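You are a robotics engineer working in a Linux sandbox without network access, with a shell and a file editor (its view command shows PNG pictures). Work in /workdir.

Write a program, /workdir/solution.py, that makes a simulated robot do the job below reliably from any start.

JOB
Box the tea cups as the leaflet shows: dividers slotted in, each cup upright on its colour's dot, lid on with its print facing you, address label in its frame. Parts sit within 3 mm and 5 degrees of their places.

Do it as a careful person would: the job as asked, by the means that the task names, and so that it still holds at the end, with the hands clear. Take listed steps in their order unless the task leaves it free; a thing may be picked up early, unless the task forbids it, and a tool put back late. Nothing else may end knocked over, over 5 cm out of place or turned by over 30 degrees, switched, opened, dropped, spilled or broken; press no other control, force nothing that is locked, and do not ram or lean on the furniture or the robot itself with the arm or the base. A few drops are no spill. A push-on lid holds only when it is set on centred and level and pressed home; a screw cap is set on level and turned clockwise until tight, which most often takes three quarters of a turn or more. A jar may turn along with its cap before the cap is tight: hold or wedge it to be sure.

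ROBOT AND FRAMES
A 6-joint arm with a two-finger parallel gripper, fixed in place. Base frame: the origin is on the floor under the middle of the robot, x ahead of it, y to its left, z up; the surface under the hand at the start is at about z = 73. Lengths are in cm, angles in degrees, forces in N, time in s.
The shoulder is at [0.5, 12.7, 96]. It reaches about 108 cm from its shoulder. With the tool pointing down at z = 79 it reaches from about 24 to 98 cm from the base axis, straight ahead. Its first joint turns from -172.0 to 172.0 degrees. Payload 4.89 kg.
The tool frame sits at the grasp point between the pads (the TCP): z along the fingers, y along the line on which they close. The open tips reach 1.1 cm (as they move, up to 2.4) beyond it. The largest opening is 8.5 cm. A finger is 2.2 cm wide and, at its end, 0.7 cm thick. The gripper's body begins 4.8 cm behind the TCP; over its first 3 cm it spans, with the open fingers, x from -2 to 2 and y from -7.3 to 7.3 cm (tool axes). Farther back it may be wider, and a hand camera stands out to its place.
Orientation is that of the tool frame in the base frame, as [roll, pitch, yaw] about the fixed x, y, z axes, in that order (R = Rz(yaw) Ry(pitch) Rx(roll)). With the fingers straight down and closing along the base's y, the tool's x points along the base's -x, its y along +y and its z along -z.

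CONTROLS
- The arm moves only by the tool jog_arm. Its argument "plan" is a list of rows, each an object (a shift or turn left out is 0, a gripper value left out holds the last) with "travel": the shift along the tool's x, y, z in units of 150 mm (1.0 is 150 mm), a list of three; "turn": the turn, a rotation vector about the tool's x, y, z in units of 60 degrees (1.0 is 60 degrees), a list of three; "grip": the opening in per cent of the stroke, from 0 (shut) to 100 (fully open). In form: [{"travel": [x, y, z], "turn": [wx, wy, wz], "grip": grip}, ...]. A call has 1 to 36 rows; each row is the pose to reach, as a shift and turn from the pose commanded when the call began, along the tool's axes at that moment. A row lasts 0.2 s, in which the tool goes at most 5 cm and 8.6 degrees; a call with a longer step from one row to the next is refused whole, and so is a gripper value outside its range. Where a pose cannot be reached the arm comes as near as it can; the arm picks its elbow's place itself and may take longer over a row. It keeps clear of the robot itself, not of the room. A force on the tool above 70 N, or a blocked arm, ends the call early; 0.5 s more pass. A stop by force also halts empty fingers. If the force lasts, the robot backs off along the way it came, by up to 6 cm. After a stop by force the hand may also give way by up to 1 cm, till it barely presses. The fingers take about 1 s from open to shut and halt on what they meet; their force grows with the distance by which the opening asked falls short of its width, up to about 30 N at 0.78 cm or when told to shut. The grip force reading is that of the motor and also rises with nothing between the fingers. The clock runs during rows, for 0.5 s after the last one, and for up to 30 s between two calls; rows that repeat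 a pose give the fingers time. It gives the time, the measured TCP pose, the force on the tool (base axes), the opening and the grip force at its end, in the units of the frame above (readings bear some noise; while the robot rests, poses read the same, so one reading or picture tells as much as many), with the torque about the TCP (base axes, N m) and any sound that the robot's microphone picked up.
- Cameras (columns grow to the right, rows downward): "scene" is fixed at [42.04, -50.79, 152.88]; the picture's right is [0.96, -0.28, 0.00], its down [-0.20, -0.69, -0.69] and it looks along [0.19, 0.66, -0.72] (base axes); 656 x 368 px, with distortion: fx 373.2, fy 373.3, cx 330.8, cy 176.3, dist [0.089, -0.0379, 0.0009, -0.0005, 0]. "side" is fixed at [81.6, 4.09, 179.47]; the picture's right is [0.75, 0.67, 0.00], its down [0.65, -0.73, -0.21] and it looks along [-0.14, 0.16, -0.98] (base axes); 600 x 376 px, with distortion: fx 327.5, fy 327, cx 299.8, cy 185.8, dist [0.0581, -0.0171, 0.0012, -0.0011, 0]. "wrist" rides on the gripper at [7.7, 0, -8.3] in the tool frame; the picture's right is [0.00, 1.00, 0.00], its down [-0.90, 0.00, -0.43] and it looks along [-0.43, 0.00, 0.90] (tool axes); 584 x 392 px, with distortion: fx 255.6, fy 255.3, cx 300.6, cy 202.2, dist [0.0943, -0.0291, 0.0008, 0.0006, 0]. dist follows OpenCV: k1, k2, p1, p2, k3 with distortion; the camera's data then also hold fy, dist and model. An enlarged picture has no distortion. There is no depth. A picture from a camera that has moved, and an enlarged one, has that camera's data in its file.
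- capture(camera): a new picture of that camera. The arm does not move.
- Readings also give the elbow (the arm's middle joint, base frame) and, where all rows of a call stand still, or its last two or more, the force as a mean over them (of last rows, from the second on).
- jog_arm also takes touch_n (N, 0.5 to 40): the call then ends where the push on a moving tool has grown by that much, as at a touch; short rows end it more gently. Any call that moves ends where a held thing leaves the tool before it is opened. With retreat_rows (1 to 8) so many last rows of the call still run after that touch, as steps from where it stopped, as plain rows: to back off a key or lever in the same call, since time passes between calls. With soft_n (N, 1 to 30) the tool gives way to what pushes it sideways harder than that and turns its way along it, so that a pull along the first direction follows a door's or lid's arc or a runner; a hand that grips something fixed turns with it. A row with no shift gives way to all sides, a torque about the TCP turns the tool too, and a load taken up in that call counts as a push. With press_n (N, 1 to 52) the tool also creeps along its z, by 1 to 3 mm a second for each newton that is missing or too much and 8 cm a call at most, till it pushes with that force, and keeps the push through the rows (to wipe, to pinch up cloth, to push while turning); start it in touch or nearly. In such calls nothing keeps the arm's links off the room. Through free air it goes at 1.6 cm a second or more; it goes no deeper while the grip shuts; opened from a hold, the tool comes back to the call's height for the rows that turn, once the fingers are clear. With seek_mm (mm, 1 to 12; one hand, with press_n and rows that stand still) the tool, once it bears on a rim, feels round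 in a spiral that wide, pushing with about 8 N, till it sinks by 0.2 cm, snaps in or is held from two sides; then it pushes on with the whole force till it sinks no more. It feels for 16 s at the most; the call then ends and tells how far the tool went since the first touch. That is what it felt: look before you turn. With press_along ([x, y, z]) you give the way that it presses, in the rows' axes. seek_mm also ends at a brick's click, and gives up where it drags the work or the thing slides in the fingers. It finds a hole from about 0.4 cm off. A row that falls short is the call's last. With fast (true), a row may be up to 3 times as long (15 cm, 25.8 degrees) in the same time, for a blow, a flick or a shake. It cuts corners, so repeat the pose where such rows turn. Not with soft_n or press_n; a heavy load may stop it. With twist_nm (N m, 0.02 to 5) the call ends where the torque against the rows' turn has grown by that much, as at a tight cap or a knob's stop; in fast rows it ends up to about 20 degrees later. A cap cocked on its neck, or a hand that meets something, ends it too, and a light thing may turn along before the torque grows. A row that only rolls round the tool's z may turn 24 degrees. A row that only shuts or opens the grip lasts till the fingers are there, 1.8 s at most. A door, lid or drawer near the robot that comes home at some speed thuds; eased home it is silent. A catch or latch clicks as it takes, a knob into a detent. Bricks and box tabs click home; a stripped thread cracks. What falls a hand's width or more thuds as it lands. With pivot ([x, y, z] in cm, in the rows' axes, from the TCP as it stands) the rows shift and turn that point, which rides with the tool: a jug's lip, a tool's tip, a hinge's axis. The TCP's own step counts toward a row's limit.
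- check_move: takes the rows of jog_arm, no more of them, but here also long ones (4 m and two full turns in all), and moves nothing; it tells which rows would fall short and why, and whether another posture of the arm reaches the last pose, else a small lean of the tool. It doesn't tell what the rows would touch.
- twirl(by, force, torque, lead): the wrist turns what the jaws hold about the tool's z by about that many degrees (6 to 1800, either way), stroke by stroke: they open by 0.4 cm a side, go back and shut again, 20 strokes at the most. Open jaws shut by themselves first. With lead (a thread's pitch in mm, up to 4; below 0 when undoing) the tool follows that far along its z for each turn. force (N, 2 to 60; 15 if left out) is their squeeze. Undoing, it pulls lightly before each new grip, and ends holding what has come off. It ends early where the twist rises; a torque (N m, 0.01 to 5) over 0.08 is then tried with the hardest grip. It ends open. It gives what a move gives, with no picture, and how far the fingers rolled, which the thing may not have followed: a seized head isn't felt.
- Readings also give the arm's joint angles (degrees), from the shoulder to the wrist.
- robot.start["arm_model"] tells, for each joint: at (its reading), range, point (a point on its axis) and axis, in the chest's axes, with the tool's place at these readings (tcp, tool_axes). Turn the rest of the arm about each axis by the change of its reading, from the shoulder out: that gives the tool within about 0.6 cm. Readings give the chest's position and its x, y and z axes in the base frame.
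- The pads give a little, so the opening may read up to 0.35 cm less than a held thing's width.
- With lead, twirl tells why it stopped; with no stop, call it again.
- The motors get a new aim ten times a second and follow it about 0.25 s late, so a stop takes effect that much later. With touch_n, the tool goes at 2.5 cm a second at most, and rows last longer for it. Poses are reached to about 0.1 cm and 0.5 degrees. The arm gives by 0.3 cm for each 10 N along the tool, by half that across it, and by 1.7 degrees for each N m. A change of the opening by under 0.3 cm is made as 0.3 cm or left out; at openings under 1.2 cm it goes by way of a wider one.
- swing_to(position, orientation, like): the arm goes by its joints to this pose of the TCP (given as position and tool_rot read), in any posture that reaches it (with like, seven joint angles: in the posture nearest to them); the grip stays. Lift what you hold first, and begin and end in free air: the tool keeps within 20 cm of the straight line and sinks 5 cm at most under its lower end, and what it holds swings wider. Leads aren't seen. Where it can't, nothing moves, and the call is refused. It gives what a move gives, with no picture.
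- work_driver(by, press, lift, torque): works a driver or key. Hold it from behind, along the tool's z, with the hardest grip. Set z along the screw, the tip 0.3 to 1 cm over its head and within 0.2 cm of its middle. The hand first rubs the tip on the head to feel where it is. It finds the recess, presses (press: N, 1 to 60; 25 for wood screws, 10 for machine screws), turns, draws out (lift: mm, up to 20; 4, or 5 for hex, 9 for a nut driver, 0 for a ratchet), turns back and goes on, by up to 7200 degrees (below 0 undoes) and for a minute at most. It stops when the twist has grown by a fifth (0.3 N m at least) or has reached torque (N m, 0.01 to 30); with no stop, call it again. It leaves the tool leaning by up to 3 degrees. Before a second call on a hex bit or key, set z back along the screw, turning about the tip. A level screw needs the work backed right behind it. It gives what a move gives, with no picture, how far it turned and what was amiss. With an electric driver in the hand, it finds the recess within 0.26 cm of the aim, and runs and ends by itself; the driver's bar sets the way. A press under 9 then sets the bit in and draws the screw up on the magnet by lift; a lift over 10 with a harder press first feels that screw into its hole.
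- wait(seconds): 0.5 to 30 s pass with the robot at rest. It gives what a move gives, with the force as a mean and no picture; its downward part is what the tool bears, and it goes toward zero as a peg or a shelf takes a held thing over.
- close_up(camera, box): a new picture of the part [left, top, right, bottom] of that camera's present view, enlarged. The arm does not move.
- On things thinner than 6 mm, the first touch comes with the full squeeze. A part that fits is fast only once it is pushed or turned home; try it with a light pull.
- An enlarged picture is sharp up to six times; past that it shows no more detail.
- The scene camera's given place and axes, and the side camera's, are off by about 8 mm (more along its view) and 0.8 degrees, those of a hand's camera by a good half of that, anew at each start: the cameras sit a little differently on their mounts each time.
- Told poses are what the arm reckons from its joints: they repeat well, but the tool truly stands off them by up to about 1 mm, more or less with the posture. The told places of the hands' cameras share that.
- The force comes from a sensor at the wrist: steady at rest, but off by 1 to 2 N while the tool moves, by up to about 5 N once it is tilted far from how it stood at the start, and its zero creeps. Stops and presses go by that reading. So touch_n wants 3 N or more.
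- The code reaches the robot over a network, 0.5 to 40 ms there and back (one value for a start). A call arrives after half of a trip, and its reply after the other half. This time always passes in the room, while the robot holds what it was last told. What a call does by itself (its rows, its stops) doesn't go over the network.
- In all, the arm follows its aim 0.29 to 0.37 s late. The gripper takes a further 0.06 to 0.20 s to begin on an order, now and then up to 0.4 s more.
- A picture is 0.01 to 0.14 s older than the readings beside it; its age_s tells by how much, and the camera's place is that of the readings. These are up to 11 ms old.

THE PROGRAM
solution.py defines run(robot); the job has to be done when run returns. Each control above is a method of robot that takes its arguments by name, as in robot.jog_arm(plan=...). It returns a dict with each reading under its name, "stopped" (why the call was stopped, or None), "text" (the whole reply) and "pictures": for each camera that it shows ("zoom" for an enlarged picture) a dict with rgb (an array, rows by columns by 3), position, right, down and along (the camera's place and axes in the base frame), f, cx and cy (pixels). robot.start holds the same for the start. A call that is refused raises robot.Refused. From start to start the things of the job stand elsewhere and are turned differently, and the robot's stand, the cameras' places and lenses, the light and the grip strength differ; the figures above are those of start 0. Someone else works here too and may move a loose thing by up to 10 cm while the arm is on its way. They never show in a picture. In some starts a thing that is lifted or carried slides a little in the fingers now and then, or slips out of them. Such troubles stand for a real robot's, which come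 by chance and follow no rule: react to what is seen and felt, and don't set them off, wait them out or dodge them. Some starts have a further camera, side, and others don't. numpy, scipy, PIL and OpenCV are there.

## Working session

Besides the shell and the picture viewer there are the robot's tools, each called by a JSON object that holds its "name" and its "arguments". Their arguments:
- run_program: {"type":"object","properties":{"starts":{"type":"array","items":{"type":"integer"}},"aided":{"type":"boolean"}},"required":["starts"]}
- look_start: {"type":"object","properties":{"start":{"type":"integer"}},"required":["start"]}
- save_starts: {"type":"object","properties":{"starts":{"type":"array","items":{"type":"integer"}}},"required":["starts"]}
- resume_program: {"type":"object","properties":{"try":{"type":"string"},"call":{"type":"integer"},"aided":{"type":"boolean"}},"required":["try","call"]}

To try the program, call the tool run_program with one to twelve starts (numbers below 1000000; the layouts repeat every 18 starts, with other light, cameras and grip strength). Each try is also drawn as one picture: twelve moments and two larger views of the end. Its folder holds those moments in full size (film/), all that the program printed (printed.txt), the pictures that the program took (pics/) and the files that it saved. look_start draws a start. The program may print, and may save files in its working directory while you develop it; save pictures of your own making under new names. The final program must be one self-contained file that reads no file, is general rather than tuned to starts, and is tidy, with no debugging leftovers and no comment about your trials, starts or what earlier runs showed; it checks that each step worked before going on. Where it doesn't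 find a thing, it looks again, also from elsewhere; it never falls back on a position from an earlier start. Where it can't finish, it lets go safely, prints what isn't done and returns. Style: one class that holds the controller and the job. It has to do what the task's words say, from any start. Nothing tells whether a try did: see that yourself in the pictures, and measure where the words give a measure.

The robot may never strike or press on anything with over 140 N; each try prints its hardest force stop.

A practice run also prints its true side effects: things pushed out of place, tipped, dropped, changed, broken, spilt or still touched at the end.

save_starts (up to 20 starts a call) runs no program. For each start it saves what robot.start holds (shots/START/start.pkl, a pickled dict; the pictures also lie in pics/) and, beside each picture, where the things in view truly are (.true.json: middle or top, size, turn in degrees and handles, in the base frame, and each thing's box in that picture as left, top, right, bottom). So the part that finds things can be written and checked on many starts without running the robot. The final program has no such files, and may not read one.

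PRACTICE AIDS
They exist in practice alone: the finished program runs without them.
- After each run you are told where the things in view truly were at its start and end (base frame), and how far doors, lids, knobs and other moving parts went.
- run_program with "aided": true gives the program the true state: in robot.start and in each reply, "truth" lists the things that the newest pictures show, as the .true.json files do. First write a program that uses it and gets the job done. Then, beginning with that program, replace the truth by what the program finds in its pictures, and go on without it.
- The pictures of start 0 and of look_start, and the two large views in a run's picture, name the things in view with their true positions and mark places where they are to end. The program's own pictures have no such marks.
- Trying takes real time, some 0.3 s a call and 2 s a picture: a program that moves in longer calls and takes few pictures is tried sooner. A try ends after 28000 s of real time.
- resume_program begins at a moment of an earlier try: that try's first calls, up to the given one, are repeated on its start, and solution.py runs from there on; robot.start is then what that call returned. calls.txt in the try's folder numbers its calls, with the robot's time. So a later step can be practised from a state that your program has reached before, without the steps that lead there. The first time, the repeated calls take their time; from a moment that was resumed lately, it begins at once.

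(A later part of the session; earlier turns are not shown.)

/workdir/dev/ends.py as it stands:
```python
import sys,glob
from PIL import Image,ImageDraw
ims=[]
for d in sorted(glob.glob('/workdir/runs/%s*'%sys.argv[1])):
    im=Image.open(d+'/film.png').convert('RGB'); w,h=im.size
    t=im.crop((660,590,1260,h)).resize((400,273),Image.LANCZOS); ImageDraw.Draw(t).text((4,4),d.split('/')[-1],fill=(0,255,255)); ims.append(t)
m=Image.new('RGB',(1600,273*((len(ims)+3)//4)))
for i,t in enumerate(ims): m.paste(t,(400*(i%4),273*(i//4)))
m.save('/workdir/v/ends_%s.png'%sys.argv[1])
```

{"name": "run_program", "arguments": {"starts": [230,231,232,233,234,235,236,237,238,239,240,241]}}

```text
start 230: the program ran to its end; ended at 1112 s after 580 calls; force stops 0; side effects: none; picture: runs/095_start230/film.png
truly, at the start (base frame, cm): long divider middle [65.0, 28.0, 75.5], turned -90.0 degrees; short divider middle [77.5, -2.0, 75.5], turned -90.0 degrees; short divider middle [82.0, -2.0, 75.5], turned -90.0 degrees; short divider middle [86.5, -2.0, 75.5], turned -90.0 degrees; short divider middle [91.0, -2.0, 75.5], turned -90.0 degrees; blue tea cup middle [82.8, 59.7, 76.1], turned 71.0 degrees; green tea cup middle [92.9, 51.8, 76.1], turned 72.0 degrees; yellow tea cup middle [60.2, 58.3, 76.1], turned 29.0 degrees; red tea cup middle [69.8, 42.7, 76.1], turned -111.0 degrees; white tea cup middle [59.7, 48.8, 76.1], turned 95.0 degrees; yellow tea cup middle [85.9, 43.7, 76.1], turned -96.0 degrees; red tea cup middle [57.4, 33.3, 76.1], turned -64.0 degrees; white tea cup middle [69.7, 53.1, 76.1], turned 10.0 degrees; blue tea cup middle [81.5, 50.3, 76.1], turned 78.0 degrees; green tea cup middle [77.2, 39.4, 76.1], turned 17.0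 degrees; gift box lid middle [63.2, -5.1, 77.8], turned -88.0 degrees
truly, at the end (base frame, cm): long divider middle [82.5, 22.0, 76.2], turned -90.0 degrees; short divider middle [82.5, 29.4, 76.2], turned 0.0 degrees; short divider middle [82.5, 24.5, 76.2], turned 0.0 degrees; short divider middle [82.5, 14.7, 76.2], turned 0.0 degrees; short divider middle [82.5, 19.5, 76.2], turned 0.0 degrees; blue tea cup middle [80.0, 31.9, 77.3], turned 71.0 degrees; green tea cup middle [85.0, 12.2, 77.3], turned 42.0 degrees; yellow tea cup middle [80.1, 22.1, 77.3], turned 69.0 degrees; red tea cup middle [80.1, 17.2, 77.3], turned -112.0 degrees; white tea cup middle [85.0, 22.0, 77.3], turned 95.0 degrees; yellow tea cup middle [84.9, 31.9, 77.3], turned -68.0 degrees; red tea cup middle [85.0, 26.9, 77.3], turned -65.0 degrees; white tea cup middle [80.2, 12.2, 77.3], turned 10.0 degrees; blue tea cup middle [85.0, 17.2, 77.3], turned 78.0 degrees; green tea cup middle [80.0, 27.0, 77.3], turned -88.0 degrees; gift box lid middle [82.5, 22.1, 79.0], turned -90.0 degrees
!! put_cup #129 a green cup slipped out of the fingers
!! not home cup_is_home #133
!! put_cup #200 a yellow cup slipped out of the fingers
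!! not home cup_is_home #204
!! pack_cup #354 no green cup was found
!! not home cup_is_home #358
Done: the cups are boxed, the lid is on and the label is in its frame.

start 231: the program ran to its end; ended at 888 s after 426 calls; force stops 0; side effects: none; picture: runs/095_start231/film.png
truly, at the start (base frame, cm): long divider middle [65.0, 23.0, 75.5], turned -90.0 degrees; short divider middle [77.5, -7.0, 75.5], turned -90.0 degrees; short divider middle [82.0, -7.0, 75.5], turned -90.0 degrees; short divider middle [86.5, -7.0, 75.5], turned -90.0 degrees; short divider middle [91.0, -7.0, 75.5], turned -90.0 degrees; blue tea cup middle [70.2, 29.6, 76.1], turned -113.0 degrees; green tea cup middle [71.9, 14.8, 76.1], turned 52.0 degrees; yellow tea cup middle [101.7, 45.3, 76.1], turned -54.0 degrees; red tea cup middle [63.3, 53.0, 76.1], turned 28.0 degrees; white tea cup middle [77.7, 36.7, 76.1], turned 147.0 degrees; yellow tea cup middle [94.8, 48.5, 76.1], turned 105.0 degrees; red tea cup middle [88.2, 44.0, 76.1], turned 175.0 degrees; white tea cup middle [59.3, 36.0, 76.1], turned 154.0 degrees; blue tea cup middle [76.9, 46.0, 76.1], turned -98.0 degrees; green tea cup middle [57.6, 29.0, 76.1], turned 110.0 degrees; gift box lid middle [65.2, -6.9, 77.8], turned -95.0 degrees
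truly, at the end (base frame, cm): long divider middle [82.5, 17.0, 76.2], turned -90.0 degrees; short divider middle [82.4, 24.4, 76.2], turned 0.0 degrees; short divider middle [82.5, 14.6, 76.2], turned 0.0 degrees; short divider middle [82.5, 9.7, 76.2], turned 0.0 degrees; short divider middle [82.5, 19.5, 76.2], turned 0.0 degrees; blue tea cup middle [85.0, 12.1, 77.3], turned -123.0 degrees; green tea cup middle [80.0, 22.0, 77.3], turned 38.0 degrees; yellow tea cup middle [80.2, 17.0, 77.3], turned -114.0 degrees; red tea cup middle [85.0, 22.0, 77.3], turned 28.0 degrees; white tea cup middle [80.1, 7.2, 77.3], turned 147.0 degrees; yellow tea cup middle [85.0, 26.9, 77.3], turned 106.0 degrees; red tea cup middle [80.1, 12.2, 77.3], turned 175.0 degrees; white tea cup middle [85.0, 17.1, 77.3], turned 153.0 degrees; blue tea cup middle [80.1, 26.9, 77.3], turned -98.0 degrees; green tea cup middle [85.1, 7.3, 77.3], turned 111.0 degrees; gift box lid middle [82.6, 17.1, 79.0], turned -90.0 degrees
!! take_cup #134 a blue cup is not where it was seen
!! not home cup_is_home #138
Done: the cups are boxed, the lid is on and the label is in its frame.

start 232: the program ran to its end; ended at 759 s after 338 calls; force stops 0; side effects: none; picture: runs/095_start232/film.png
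truly, at the start (base frame, cm): long divider middle [55.0, 18.0, 75.5], turned -90.0 degrees; short divider middle [67.5, -12.0, 75.5], turned -90.0 degrees; short divider middle [72.0, -12.0, 75.5], turned -90.0 degrees; short divider middle [76.5, -12.0, 75.5], turned -90.0 degrees; short divider middle [81.0, -12.0, 75.5], turned -90.0 degrees; blue tea cup middle [64.7, 34.8, 76.1], turned -91.0 degrees; green tea cup middle [59.9, 5.3, 76.1], turned -115.0 degrees; yellow tea cup middle [49.7, 21.6, 76.1], turned -68.0 degrees; red tea cup middle [52.1, 44.9, 76.1], turned -6.0 degrees; white tea cup middle [75.4, 33.4, 76.1], turned 39.0 degrees; yellow tea cup middle [62.5, 12.4, 76.1], turned -80.0 degrees; red tea cup middle [59.8, 44.2, 76.1], turned 36.0 degrees; white tea cup middle [68.4, 47.1, 76.1], turned -57.0 degrees; blue tea cup middle [86.0, 43.2, 76.1], turned 22.0 degrees; green tea cup middle [54.5, 34.9, 76.1], turned -70.0 degrees; gift box lid middle [54.0, -16.0, 77.8], turned -96.0 degrees
truly, at the end (base frame, cm): long divider middle [72.5, 12.0, 76.2], turned -90.0 degrees; short divider middle [72.5, 14.5, 76.2], turned 0.0 degrees; short divider middle [72.5, 19.4, 76.2], turned 0.0 degrees; short divider middle [72.4, 4.7, 76.2], turned 0.0 degrees; short divider middle [72.4, 9.6, 76.2], turned 0.0 degrees; blue tea cup middle [74.9, 7.2, 77.3], turned -91.0 degrees; green tea cup middle [74.9, 2.2, 77.3], turned -115.0 degrees; yellow tea cup middle [74.8, 21.9, 77.3], turned -68.0 degrees; red tea cup middle [74.8, 16.9, 77.3], turned -6.0 degrees; white tea cup middle [75.0, 12.0, 77.3], turned 39.0 degrees; yellow tea cup middle [70.0, 12.0, 77.3], turned -104.0 degrees; red tea cup middle [70.1, 7.1, 77.3], turned 37.0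 degrees; white tea cup middle [70.1, 2.3, 77.3], turned -57.0 degrees; blue tea cup middle [70.0, 21.8, 77.3], turned 23.0 degrees; green tea cup middle [70.0, 16.9, 77.3], turned -71.0 degrees; gift box lid middle [72.6, 12.1, 79.0], turned -90.0 degrees
Done: the cups are boxed, the lid is on and the label is in its frame.

start 233: the program ran to its end; ended at 804 s after 363 calls; force stops 0; side effects: none; picture: runs/095_start233/film.png
truly, at the start (base frame, cm): long divider middle [65.0, 18.0, 75.5], turned -90.0 degrees; short divider middle [77.5, -12.0, 75.5], turned -90.0 degrees; short divider middle [82.0, -12.0, 75.5], turned -90.0 degrees; short divider middle [86.5, -12.0, 75.5], turned -90.0 degrees; short divider middle [91.0, -12.0, 75.5], turned -90.0 degrees; blue tea cup middle [65.7, 40.7, 76.1], turned 31.0 degrees; green tea cup middle [63.3, 51.4, 76.1], turned 47.0 degrees; yellow tea cup middle [73.1, 46.3, 76.1], turned -59.0 degrees; red tea cup middle [59.4, 31.0, 76.1], turned -175.0 degrees; white tea cup middle [59.8, 9.4, 76.1], turned -35.0 degrees; yellow tea cup middle [71.8, 16.4, 76.1], turned 156.0 degrees; red tea cup middle [80.3, 34.0, 76.1], turned -4.0 degrees; white tea cup middle [71.8, 33.5, 76.1], turned 132.0 degrees; blue tea cup middle [85.0, 42.2, 76.1], turned -60.0 degrees; green tea cup middle [91.7, 31.5, 76.1], turned -25.0 degrees; gift box lid middle [63.8, -11.8, 77.8], turned -96.0 degrees
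truly, at the end (base frame, cm): long divider middle [82.5, 12.1, 76.2], turned -90.0 degrees; short divider middle [82.6, 19.4, 76.2], turned 0.0 degrees; short divider middle [82.5, 14.5, 76.2], turned 0.0 degrees; short divider middle [82.5, 4.7, 76.2], turned 0.0 degrees; short divider middle [82.5, 9.6, 76.2], turned 0.0 degrees; blue tea cup middle [85.0, 7.2, 77.3], turned 31.0 degrees; green tea cup middle [84.8, 2.3, 77.3], turned 47.0 degrees; yellow tea cup middle [80.0, 12.0, 77.3], turned -59.0 degrees; red tea cup middle [85.0, 17.0, 77.3], turned -174.0 degrees; white tea cup middle [84.9, 12.1, 77.3], turned -36.0 degrees; yellow tea cup middle [84.9, 21.9, 77.3], turned 145.0 degrees; red tea cup middle [80.0, 7.2, 77.3], turned -4.0 degrees; white tea cup middle [80.0, 2.2, 77.3], turned 132.0 degrees; blue tea cup middle [80.0, 21.9, 77.3], turned -60.0 degrees; green tea cup middle [80.0, 17.0, 77.3], turned -25.0 degrees; gift box lid middle [82.5, 12.0, 79.0], turned -90.0 degrees
!! take_cup #166 a red cup is not where it was seen
!! not home cup_is_home #170
Done: the cups are boxed, the lid is on and the label is in its frame.

start 234: the program ran to its end; ended at 822 s after 372 calls; force stops 0; side effects: none; picture: runs/095_start234/film.png
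truly, at the start (base frame, cm): long divider middle [55.0, 18.0, 75.5], turned -90.0 degrees; short divider middle [67.5, -12.0, 75.5], turned -90.0 degrees; short divider middle [72.0, -12.0, 75.5], turned -90.0 degrees; short divider middle [76.5, -12.0, 75.5], turned -90.0 degrees; short divider middle [81.0, -12.0, 75.5], turned -90.0 degrees; blue tea cup middle [61.6, 8.8, 76.1], turned 16.0 degrees; green tea cup middle [62.6, 32.4, 76.1], turned -168.0 degrees; yellow tea cup middle [60.2, 24.6, 76.1], turned 45.0 degrees; red tea cup middle [54.4, 36.4, 76.1], turned -79.0 degrees; white tea cup middle [67.7, 50.1, 76.1], turned 64.0 degrees; yellow tea cup middle [71.0, 30.6, 76.1], turned 104.0 degrees; red tea cup middle [48.1, 27.6, 76.1], turned -131.0 degrees; white tea cup middle [88.9, 45.8, 76.1], turned -142.0 degrees; blue tea cup middle [59.2, 45.9, 76.1], turned 154.0 degrees; green tea cup middle [80.9, 34.0, 76.1], turned -167.0 degrees; gift box lid middle [55.2, -13.0, 77.8], turned -84.0 degrees
truly, at the end (base frame, cm): long divider middle [72.5, 12.1, 76.2], turned -90.0 degrees; short divider middle [72.5, 4.7, 76.2], turned 0.0 degrees; short divider middle [72.5, 9.6, 76.2], turned 0.0 degrees; short divider middle [72.5, 14.5, 76.2], turned 0.0 degrees; short divider middle [72.5, 19.4, 76.2], turned 0.0 degrees; blue tea cup middle [74.9, 7.2, 77.3], turned 6.0 degrees; green tea cup middle [74.9, 2.2, 77.3], turned -168.0 degrees; yellow tea cup middle [75.0, 21.8, 77.3], turned 45.0 degrees; red tea cup middle [70.1, 7.1, 77.3], turned -80.0 degrees; white tea cup middle [75.0, 12.1, 77.3], turned 63.0 degrees; yellow tea cup middle [70.1, 12.1, 77.3], turned 103.0 degrees; red tea cup middle [75.0, 16.9, 77.3], turned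 -127.0 degrees; white tea cup middle [70.1, 2.3, 77.3], turned -143.0 degrees; blue tea cup middle [70.1, 21.9, 77.3], turned 154.0 degrees; green tea cup middle [70.2, 17.0, 77.3], turned -167.0 degrees; gift box lid middle [72.6, 12.1, 79.0], turned -90.0 degrees
Done: the cups are boxed, the lid is on and the label is in its frame.

start 235: the program ran to its end; ended at 980 s after 488 calls; force stops 0; side effects: none; picture: runs/095_start235/film.png
truly, at the start (base frame, cm): long divider middle [65.0, 33.0, 75.5], turned -90.0 degrees; short divider middle [77.5, 3.0, 75.5], turned -90.0 degrees; short divider middle [82.0, 3.0, 75.5], turned -90.0 degrees; short divider middle [86.5, 3.0, 75.5], turned -90.0 degrees; short divider middle [91.0, 3.0, 75.5], turned -90.0 degrees; blue tea cup middle [59.8, 47.8, 76.1], turned 136.0 degrees; green tea cup middle [70.4, 43.4, 76.1], turned -87.0 degrees; yellow tea cup middle [81.2, 53.4, 76.1], turned -91.0 degrees; red tea cup middle [60.2, 26.0, 76.1], turned 37.0 degrees; white tea cup middle [71.4, 31.1, 76.1], turned 123.0 degrees; yellow tea cup middle [86.9, 60.9, 76.1], turned -111.0 degrees; red tea cup middle [74.5, 50.6, 76.1], turned -94.0 degrees; white tea cup middle [59.7, 59.3, 76.1], turned -3.0 degrees; blue tea cup middle [87.4, 50.6, 76.1], turned 92.0 degrees; green tea cup middle [79.7, 60.1, 76.1], turned -164.0 degrees; gift box lid middle [65.4, 1.2, 77.8], turned -87.0 degrees
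truly, at the end (base frame, cm): long divider middle [82.5, 27.0, 76.2], turned -90.0 degrees; short divider middle [82.5, 29.4, 76.2], turned 180.0 degrees; short divider middle [82.5, 24.5, 76.2], turned 180.0 degrees; short divider middle [82.5, 19.6, 76.2], turned -180.0 degrees; short divider middle [82.5, 34.3, 76.2], turned 180.0 degrees; blue tea cup middle [84.9, 22.1, 77.3], turned 135.0 degrees; green tea cup middle [84.9, 17.2, 77.3], turned -87.0 degrees; yellow tea cup middle [85.0, 36.8, 77.3], turned -96.0 degrees; red tea cup middle [84.9, 31.9, 77.3], turned 36.0 degrees; white tea cup middle [84.9, 27.0, 77.3], turned 118.0 degrees; yellow tea cup middle [80.1, 27.0, 77.3], turned -112.0 degrees; red tea cup middle [80.0, 22.1, 77.3], turned -93.0 degrees; white tea cup middle [80.1, 17.2, 77.3], turned -4.0 degrees; blue tea cup middle [80.1, 36.8, 77.3], turned -43.0 degrees; green tea cup middle [80.0, 31.9, 77.3], turned -164.0 degrees; gift box lid middle [82.5, 27.0, 79.0], turned -90.0 degrees
!! put_cup #284 a blue cup slipped out of the fingers
!! not home cup_is_home #288
Done: the cups are boxed, the lid is on and the label is in its frame.

start 236: the program ran to its end; ended at 820 s after 361 calls; force stops 0; side effects: none; picture: runs/095_start236/film.png
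truly, at the start (base frame, cm): long divider middle [55.0, -22.0, 75.5], turned -90.0 degrees; short divider middle [67.5, -52.0, 75.5], turned -90.0 degrees; short divider middle [72.0, -52.0, 75.5], turned -90.0 degrees; short divider middle [76.5, -52.0, 75.5], turned -90.0 degrees; short divider middle [81.0, -52.0, 75.5], turned -90.0 degrees; blue tea cup middle [50.1, -8.4, 76.1], turned -44.0 degrees; green tea cup middle [50.2, -18.2, 76.1], turned -105.0 degrees; yellow tea cup middle [53.7, 6.2, 76.1], turned 135.0 degrees; red tea cup middle [62.6, -23.2, 76.1], turned -176.0 degrees; white tea cup middle [77.3, 0.5, 76.1], turned -9.0 degrees; yellow tea cup middle [80.1, -9.7, 76.1], turned -166.0 degrees; red tea cup middle [66.3, 6.7, 76.1], turned 167.0 degrees; white tea cup middle [90.2, 1.2, 76.1], turned -26.0 degrees; blue tea cup middle [73.0, -6.6, 76.1], turned -89.0 degrees; green tea cup middle [61.2, -30.7, 76.1], turned -73.0 degrees; gift box lid middle [57.1, -56.4, 77.8], turned -97.0 degrees
truly, at the end (base frame, cm): long divider middle [72.6, -28.0, 76.2], turned -90.0 degrees; short divider middle [72.5, -30.5, 76.2], turned 0.0 degrees; short divider middle [72.6, -35.4, 76.2], turned 0.0 degrees; short divider middle [72.5, -25.6, 76.2], turned 0.0 degrees; short divider middle [72.5, -20.7, 76.2], turned 0.0 degrees; blue tea cup middle [75.0, -32.8, 77.3], turned -44.0 degrees; green tea cup middle [75.0, -37.8, 77.3], turned -105.0 degrees; yellow tea cup middle [75.1, -18.2, 77.3], turned 135.0 degrees; red tea cup middle [70.1, -32.9, 77.3], turned -151.0 degrees; white tea cup middle [74.9, -27.9, 77.3], turned -24.0 degrees; yellow tea cup middle [70.1, -28.0, 77.3], turned -161.0 degrees; red tea cup middle [75.0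, -23.0, 77.3], turned 168.0 degrees; white tea cup middle [70.0, -37.7, 77.3], turned -26.0 degrees; blue tea cup middle [70.1, -18.2, 77.3], turned -88.0 degrees; green tea cup middle [70.1, -23.1, 77.3], turned -74.0 degrees; gift box lid middle [72.6, -28.0, 79.0], turned -90.0 degrees
!! take_cup #151 a white cup is not where it was seen
!! not home cup_is_home #155
Done: the cups are boxed, the lid is on and the label is in its frame.

start 237: the program ran to its end; ended at 787 s after 346 calls; force stops 0; side effects: none; picture: runs/095_start237/film.png
truly, at the start (base frame, cm): long divider middle [60.0, 18.0, 75.5], turned -90.0 degrees; short divider middle [72.5, -12.0, 75.5], turned -90.0 degrees; short divider middle [77.0, -12.0, 75.5], turned -90.0 degrees; short divider middle [81.5, -12.0, 75.5], turned -90.0 degrees; short divider middle [86.0, -12.0, 75.5], turned -90.0 degrees; blue tea cup middle [94.0, 44.0, 76.1], turned -80.0 degrees; green tea cup middle [65.4, 25.7, 76.1], turned 25.0 degrees; yellow tea cup middle [77.5, 48.0, 76.1], turned -178.0 degrees; red tea cup middle [68.2, 40.3, 76.1], turned 116.0 degrees; white tea cup middle [76.5, 31.2, 76.1], turned 130.0 degrees; yellow tea cup middle [67.7, 32.8, 76.1], turned -14.0 degrees; red tea cup middle [55.0, 32.8, 76.1], turned -106.0 degrees; white tea cup middle [60.7, 47.3, 76.1], turned -159.0 degrees; blue tea cup middle [66.9, 18.0, 76.1], turned 75.0 degrees; green tea cup middle [57.6, 39.5, 76.1], turned -15.0 degrees; gift box lid middle [61.6, -16.3, 77.8], turned -90.0 degrees
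truly, at the end (base frame, cm): long divider middle [77.5, 12.0, 76.2], turned -90.0 degrees; short divider middle [77.5, 19.3, 76.2], turned 0.0 degrees; short divider middle [77.5, 9.5, 76.2], turned 0.0 degrees; short divider middle [77.5, 4.6, 76.2], turned 0.0 degrees; short divider middle [77.5, 14.4, 76.2], turned 0.0 degrees; blue tea cup middle [75.0, 21.8, 77.3], turned -80.0 degrees; green tea cup middle [80.0, 2.2, 77.3], turned 25.0 degrees; yellow tea cup middle [75.1, 12.0, 77.3], turned -179.0 degrees; red tea cup middle [75.0, 7.1, 77.3], turned 116.0 degrees; white tea cup middle [75.0, 2.2, 77.3], turned 131.0 degrees; yellow tea cup middle [80.0, 21.9, 77.3], turned -13.0 degrees; red tea cup middle [80.0, 16.9, 77.3], turned -105.0 degrees; white tea cup middle [80.1, 12.0, 77.3], turned -159.0 degrees; blue tea cup middle [80.0, 7.1, 77.3], turned 61.0 degrees; green tea cup middle [75.0, 16.9, 77.3], turned -14.0 degrees; gift box lid middle [77.6, 11.9, 79.0], turned -90.0 degrees
Done: the cups are boxed, the lid is on and the label is in its frame.

start 238: the program ran to its end; ended at 858 s after 389 calls; force stops 0; side effects: none; picture: runs/095_start238/film.png
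truly, at the start (base frame, cm): long divider middle [65.0, 23.0, 75.5], turned -90.0 degrees; short divider middle [77.5, -7.0, 75.5], turned -90.0 degrees; short divider middle [82.0, -7.0, 75.5], turned -90.0 degrees; short divider middle [86.5, -7.0, 75.5], turned -90.0 degrees; short divider middle [91.0, -7.0, 75.5], turned -90.0 degrees; blue tea cup middle [56.6, 40.1, 76.1], turned -115.0 degrees; green tea cup middle [56.5, 31.5, 76.1], turned -55.0 degrees; yellow tea cup middle [66.0, 53.4, 76.1], turned -13.0 degrees; red tea cup middle [58.9, 20.1, 76.1], turned -171.0 degrees; white tea cup middle [84.4, 49.0, 76.1], turned 82.0 degrees; yellow tea cup middle [96.8, 40.0, 76.1], turned 89.0 degrees; red tea cup middle [70.6, 44.5, 76.1], turned 44.0 degrees; white tea cup middle [71.3, 25.1, 76.1], turned -164.0 degrees; blue tea cup middle [77.7, 37.7, 76.1], turned 83.0 degrees; green tea cup middle [63.9, 47.3, 76.1], turned -87.0 degrees; gift box lid middle [65.8, -12.0, 77.8], turned 105.0 degrees
truly, at the end (base frame, cm): long divider middle [82.5, 17.1, 76.2], turned -90.0 degrees; short divider middle [82.5, 24.5, 76.2], turned 0.0 degrees; short divider middle [82.6, 19.6, 76.2], turned 0.0 degrees; short divider middle [82.5, 9.8, 76.2], turned 0.0 degrees; short divider middle [82.5, 14.7, 76.2], turned 0.0 degrees; blue tea cup middle [84.9, 12.2, 77.3], turned -116.0 degrees; green tea cup middle [84.9, 7.4, 77.3], turned -55.0 degrees; yellow tea cup middle [84.8, 26.8, 77.3], turned -14.0 degrees; red tea cup middle [84.9, 22.0, 77.3], turned -171.0 degrees; white tea cup middle [80.0, 7.4, 77.3], turned 81.0 degrees; yellow tea cup middle [80.0, 17.2, 77.3], turned 89.0 degrees; red tea cup middle [80.0, 12.3, 77.3], turned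 45.0 degrees; white tea cup middle [84.9, 17.2, 77.3], turned -163.0 degrees; blue tea cup middle [80.1, 26.9, 77.3], turned 83.0 degrees; green tea cup middle [80.1, 22.0, 77.3], turned -87.0 degrees; gift box lid middle [82.5, 17.2, 79.0], turned -90.0 degrees
Done: the cups are boxed, the lid is on and the label is in its frame.

start 239: the program ran to its end; ended at 887 s after 423 calls; force stops 0; side effects: none; picture: runs/095_start239/film.png
truly, at the start (base frame, cm): long divider middle [50.0, 33.0, 75.5], turned -90.0 degrees; short divider middle [62.5, 3.0, 75.5], turned -90.0 degrees; short divider middle [67.0, 3.0, 75.5], turned -90.0 degrees; short divider middle [71.5, 3.0, 75.5], turned -90.0 degrees; short divider middle [76.0, 3.0, 75.5], turned -90.0 degrees; blue tea cup middle [44.8, 23.6, 76.1], turned 101.0 degrees; green tea cup middle [44.7, 45.2, 76.1], turned -65.0 degrees; yellow tea cup middle [41.8, 32.2, 76.1], turned 103.0 degrees; red tea cup middle [62.5, 55.1, 76.1], turned -151.0 degrees; white tea cup middle [71.0, 46.6, 76.1], turned 59.0 degrees; yellow tea cup middle [55.9, 24.5, 76.1], turned -129.0 degrees; red tea cup middle [59.5, 64.0, 76.1], turned -18.0 degrees; white tea cup middle [56.5, 39.0, 76.1], turned -47.0 degrees; blue tea cup middle [90.7, 52.6, 76.1], turned -51.0 degrees; green tea cup middle [54.7, 49.3, 76.1], turned -17.0 degrees; gift box lid middle [48.9, 0.7, 77.8], turned -91.0 degrees
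truly, at the end (base frame, cm): long divider middle [67.5, 27.1, 76.2], turned -90.0 degrees; short divider middle [67.4, 29.6, 76.2], turned -180.0 degrees; short divider middle [67.4, 19.7, 76.2], turned -180.0 degrees; short divider middle [67.4, 34.4, 76.2], turned -180.0 degrees; short divider middle [67.5, 24.6, 76.2], turned 180.0 degrees; blue tea cup middle [69.9, 22.2, 77.3], turned 101.0 degrees; green tea cup middle [69.9, 17.3, 77.3], turned -65.0 degrees; yellow tea cup middle [69.8, 37.0, 77.3], turned 103.0 degrees; red tea cup middle [69.9, 32.0, 77.3], turned -151.0 degrees; white tea cup middle [65.1, 17.2, 77.3], turned 59.0 degrees; yellow tea cup middle [65.0, 27.2, 77.3], turned -129.0 degrees; red tea cup middle [65.0, 22.2, 77.3], turned -18.0 degrees; white tea cup middle [69.9, 27.1, 77.3], turned -51.0 degrees; blue tea cup middle [64.9, 37.0, 77.3], turned -54.0 degrees; green tea cup middle [65.0, 32.0, 77.3], turned -17.0 degrees; gift box lid middle [67.5, 27.0, 79.0], turned -90.0 degrees
Done: the cups are boxed, the lid is on and the label is in its frame.

start 240: the program ran to its end; ended at 857 s after 390 calls; force stops 0; side effects: none; picture: runs/095_start240/film.png
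truly, at the start (base frame, cm): long divider middle [50.0, 18.0, 75.5], turned -90.0 degrees; short divider middle [62.5, -12.0, 75.5], turned -90.0 degrees; short divider middle [67.0, -12.0, 75.5], turned -90.0 degrees; short divider middle [71.5, -12.0, 75.5], turned -90.0 degrees; short divider middle [76.0, -12.0, 75.5], turned -90.0 degrees; blue tea cup middle [88.8, 37.0, 76.1], turned 34.0 degrees; green tea cup middle [79.5, 34.0, 76.1], turned 60.0 degrees; yellow tea cup middle [57.2, 29.2, 76.1], turned -167.0 degrees; red tea cup middle [67.9, 31.5, 76.1], turned 149.0 degrees; white tea cup middle [53.4, 37.4, 76.1], turned 140.0 degrees; yellow tea cup middle [81.3, 42.6, 76.1], turned 86.0 degrees; red tea cup middle [56.8, 10.6, 76.1], turned 171.0 degrees; white tea cup middle [70.9, 39.9, 76.1], turned 54.0 degrees; blue tea cup middle [63.0, 40.2, 76.1], turned 91.0 degrees; green tea cup middle [74.5, 48.2, 76.1], turned -154.0 degrees; gift box lid middle [52.2, -14.2, 77.8], turned -85.0 degrees
truly, at the end (base frame, cm): long divider middle [67.4, 12.1, 76.2], turned -90.0 degrees; short divider middle [67.5, 9.6, 76.2], turned 0.0 degrees; short divider middle [67.5, 4.7, 76.2], turned 0.0 degrees; short divider middle [67.4, 19.4, 76.2], turned 0.0 degrees; short divider middle [67.4, 14.5, 76.2], turned 0.0 degrees; blue tea cup middle [65.0, 21.9, 77.3], turned 35.0 degrees; green tea cup middle [69.9, 2.3, 77.3], turned 55.0 degrees; yellow tea cup middle [69.9, 21.9, 77.3], turned -167.0 degrees; red tea cup middle [65.0, 7.1, 77.3], turned 149.0 degrees; white tea cup middle [69.9, 12.0, 77.3], turned 140.0 degrees; yellow tea cup middle [65.0, 12.1, 77.3], turned 86.0 degrees; red tea cup middle [70.0, 17.0, 77.3], turned 163.0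 degrees; white tea cup middle [65.0, 2.3, 77.3], turned 54.0 degrees; blue tea cup middle [69.9, 7.2, 77.3], turned 91.0 degrees; green tea cup middle [65.0, 17.0, 77.3], turned -153.0 degrees; gift box lid middle [67.4, 12.1, 79.0], turned -90.0 degrees
!! put_cup #237 a green cup slipped out of the fingers
!! not home cup_is_home #241
Done: the cups are boxed, the lid is on and the label is in its frame.

start 241: the program ran to its end; ended at 804 s after 363 calls; force stops 0; side effects: none; picture: runs/095_start241/film.png
truly, at the start (base frame, cm): long divider middle [55.0, 28.0, 75.5], turned -90.0 degrees; short divider middle [67.5, -2.0, 75.5], turned -90.0 degrees; short divider middle [72.0, -2.0, 75.5], turned -90.0 degrees; short divider middle [76.5, -2.0, 75.5], turned -90.0 degrees; short divider middle [81.0, -2.0, 75.5], turned -90.0 degrees; blue tea cup middle [82.2, 56.8, 76.1], turned 22.0 degrees; green tea cup middle [60.6, 35.5, 76.1], turned 102.0 degrees; yellow tea cup middle [61.7, 43.3, 76.1], turned 162.0 degrees; red tea cup middle [55.0, 55.6, 76.1], turned 135.0 degrees; white tea cup middle [69.4, 42.0, 76.1], turned -147.0 degrees; yellow tea cup middle [76.9, 42.0, 76.1], turned 113.0 degrees; red tea cup middle [63.7, 52.0, 76.1], turned -65.0 degrees; white tea cup middle [72.9, 50.2, 76.1], turned 74.0 degrees; blue tea cup middle [73.7, 57.9, 76.1], turned -132.0 degrees; green tea cup middle [60.8, 24.9, 76.1], turned 120.0 degrees; gift box lid middle [56.9, -4.0, 77.8], turned 87.0 degrees
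truly, at the end (base frame, cm): long divider middle [72.5, 22.1, 76.2], turned -90.0 degrees; short divider middle [72.6, 14.7, 76.2], turned 0.0 degrees; short divider middle [72.5, 29.4, 76.2], turned 0.0 degrees; short divider middle [72.6, 19.6, 76.2], turned 0.0 degrees; short divider middle [72.5, 24.5, 76.2], turned 0.0 degrees; blue tea cup middle [70.0, 31.9, 77.3], turned 22.0 degrees; green tea cup middle [70.1, 27.0, 77.3], turned 102.0 degrees; yellow tea cup middle [75.0, 31.9, 77.3], turned 162.0 degrees; red tea cup middle [74.9, 27.0, 77.3], turned 135.0 degrees; white tea cup middle [74.9, 22.2, 77.3], turned -147.0 degrees; yellow tea cup middle [70.0, 22.1, 77.3], turned 113.0 degrees; red tea cup middle [70.1, 17.2, 77.3], turned -65.0 degrees; white tea cup middle [70.0, 12.3, 77.3], turned 74.0 degrees; blue tea cup middle [75.0, 17.2, 77.3], turned -131.0 degrees; green tea cup middle [75.0, 12.4, 77.3], turned 120.0 degrees; gift box lid middle [72.6, 22.1, 79.0], turned -90.0 degrees
Done: the cups are boxed, the lid is on and the label is in its frame.
```

```bash
cd /workdir && python3 dev/ends.py 095; for d in runs/095_*; do echo $d $(grep '^< label_miss' $d/log.txt | tail -1) pins $(grep -c '^> leave_label\|^> peel_label' $d/log.txt); done
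```

```text
runs/095_start230 < label_miss [[-0.1, -0.04, 0.0] 0.13] pins 1
runs/095_start231 < label_miss [[-0.0, -0.03, 0.0] 0.28] pins 2
runs/095_start232 < label_miss [[-0.09, -0.12, 0.0] -0.04] pins 1
runs/095_start233 < label_miss [[-0.11, 0.02, 0.0] 0.37] pins 1
runs/095_start234 < label_miss [[0.06, 0.0, 0.0] 0.33] pins 2
runs/095_start235 < label_miss [[-0.09, -0.1, 0.0] 0.25] pins 1
runs/095_start236 < label_miss [[0.01, 0.0, 0.0] 0.12] pins 1
runs/095_start237 < label_miss [[0.02, -0.13, 0.0] -0.17] pins 1
runs/095_start238 < label_miss [[0.05, -0.02, 0.0] 0.13] pins 2
runs/095_start239 < label_miss [[-0.06, -0.1, 0.0] -0.40] pins 1
runs/095_start240 < label_miss [[-0.01, -0.01, 0.0] 0.28] pins 2
runs/095_start241 < label_miss [[0.07, -0.02, 0.0] 0.19] pins 2
```

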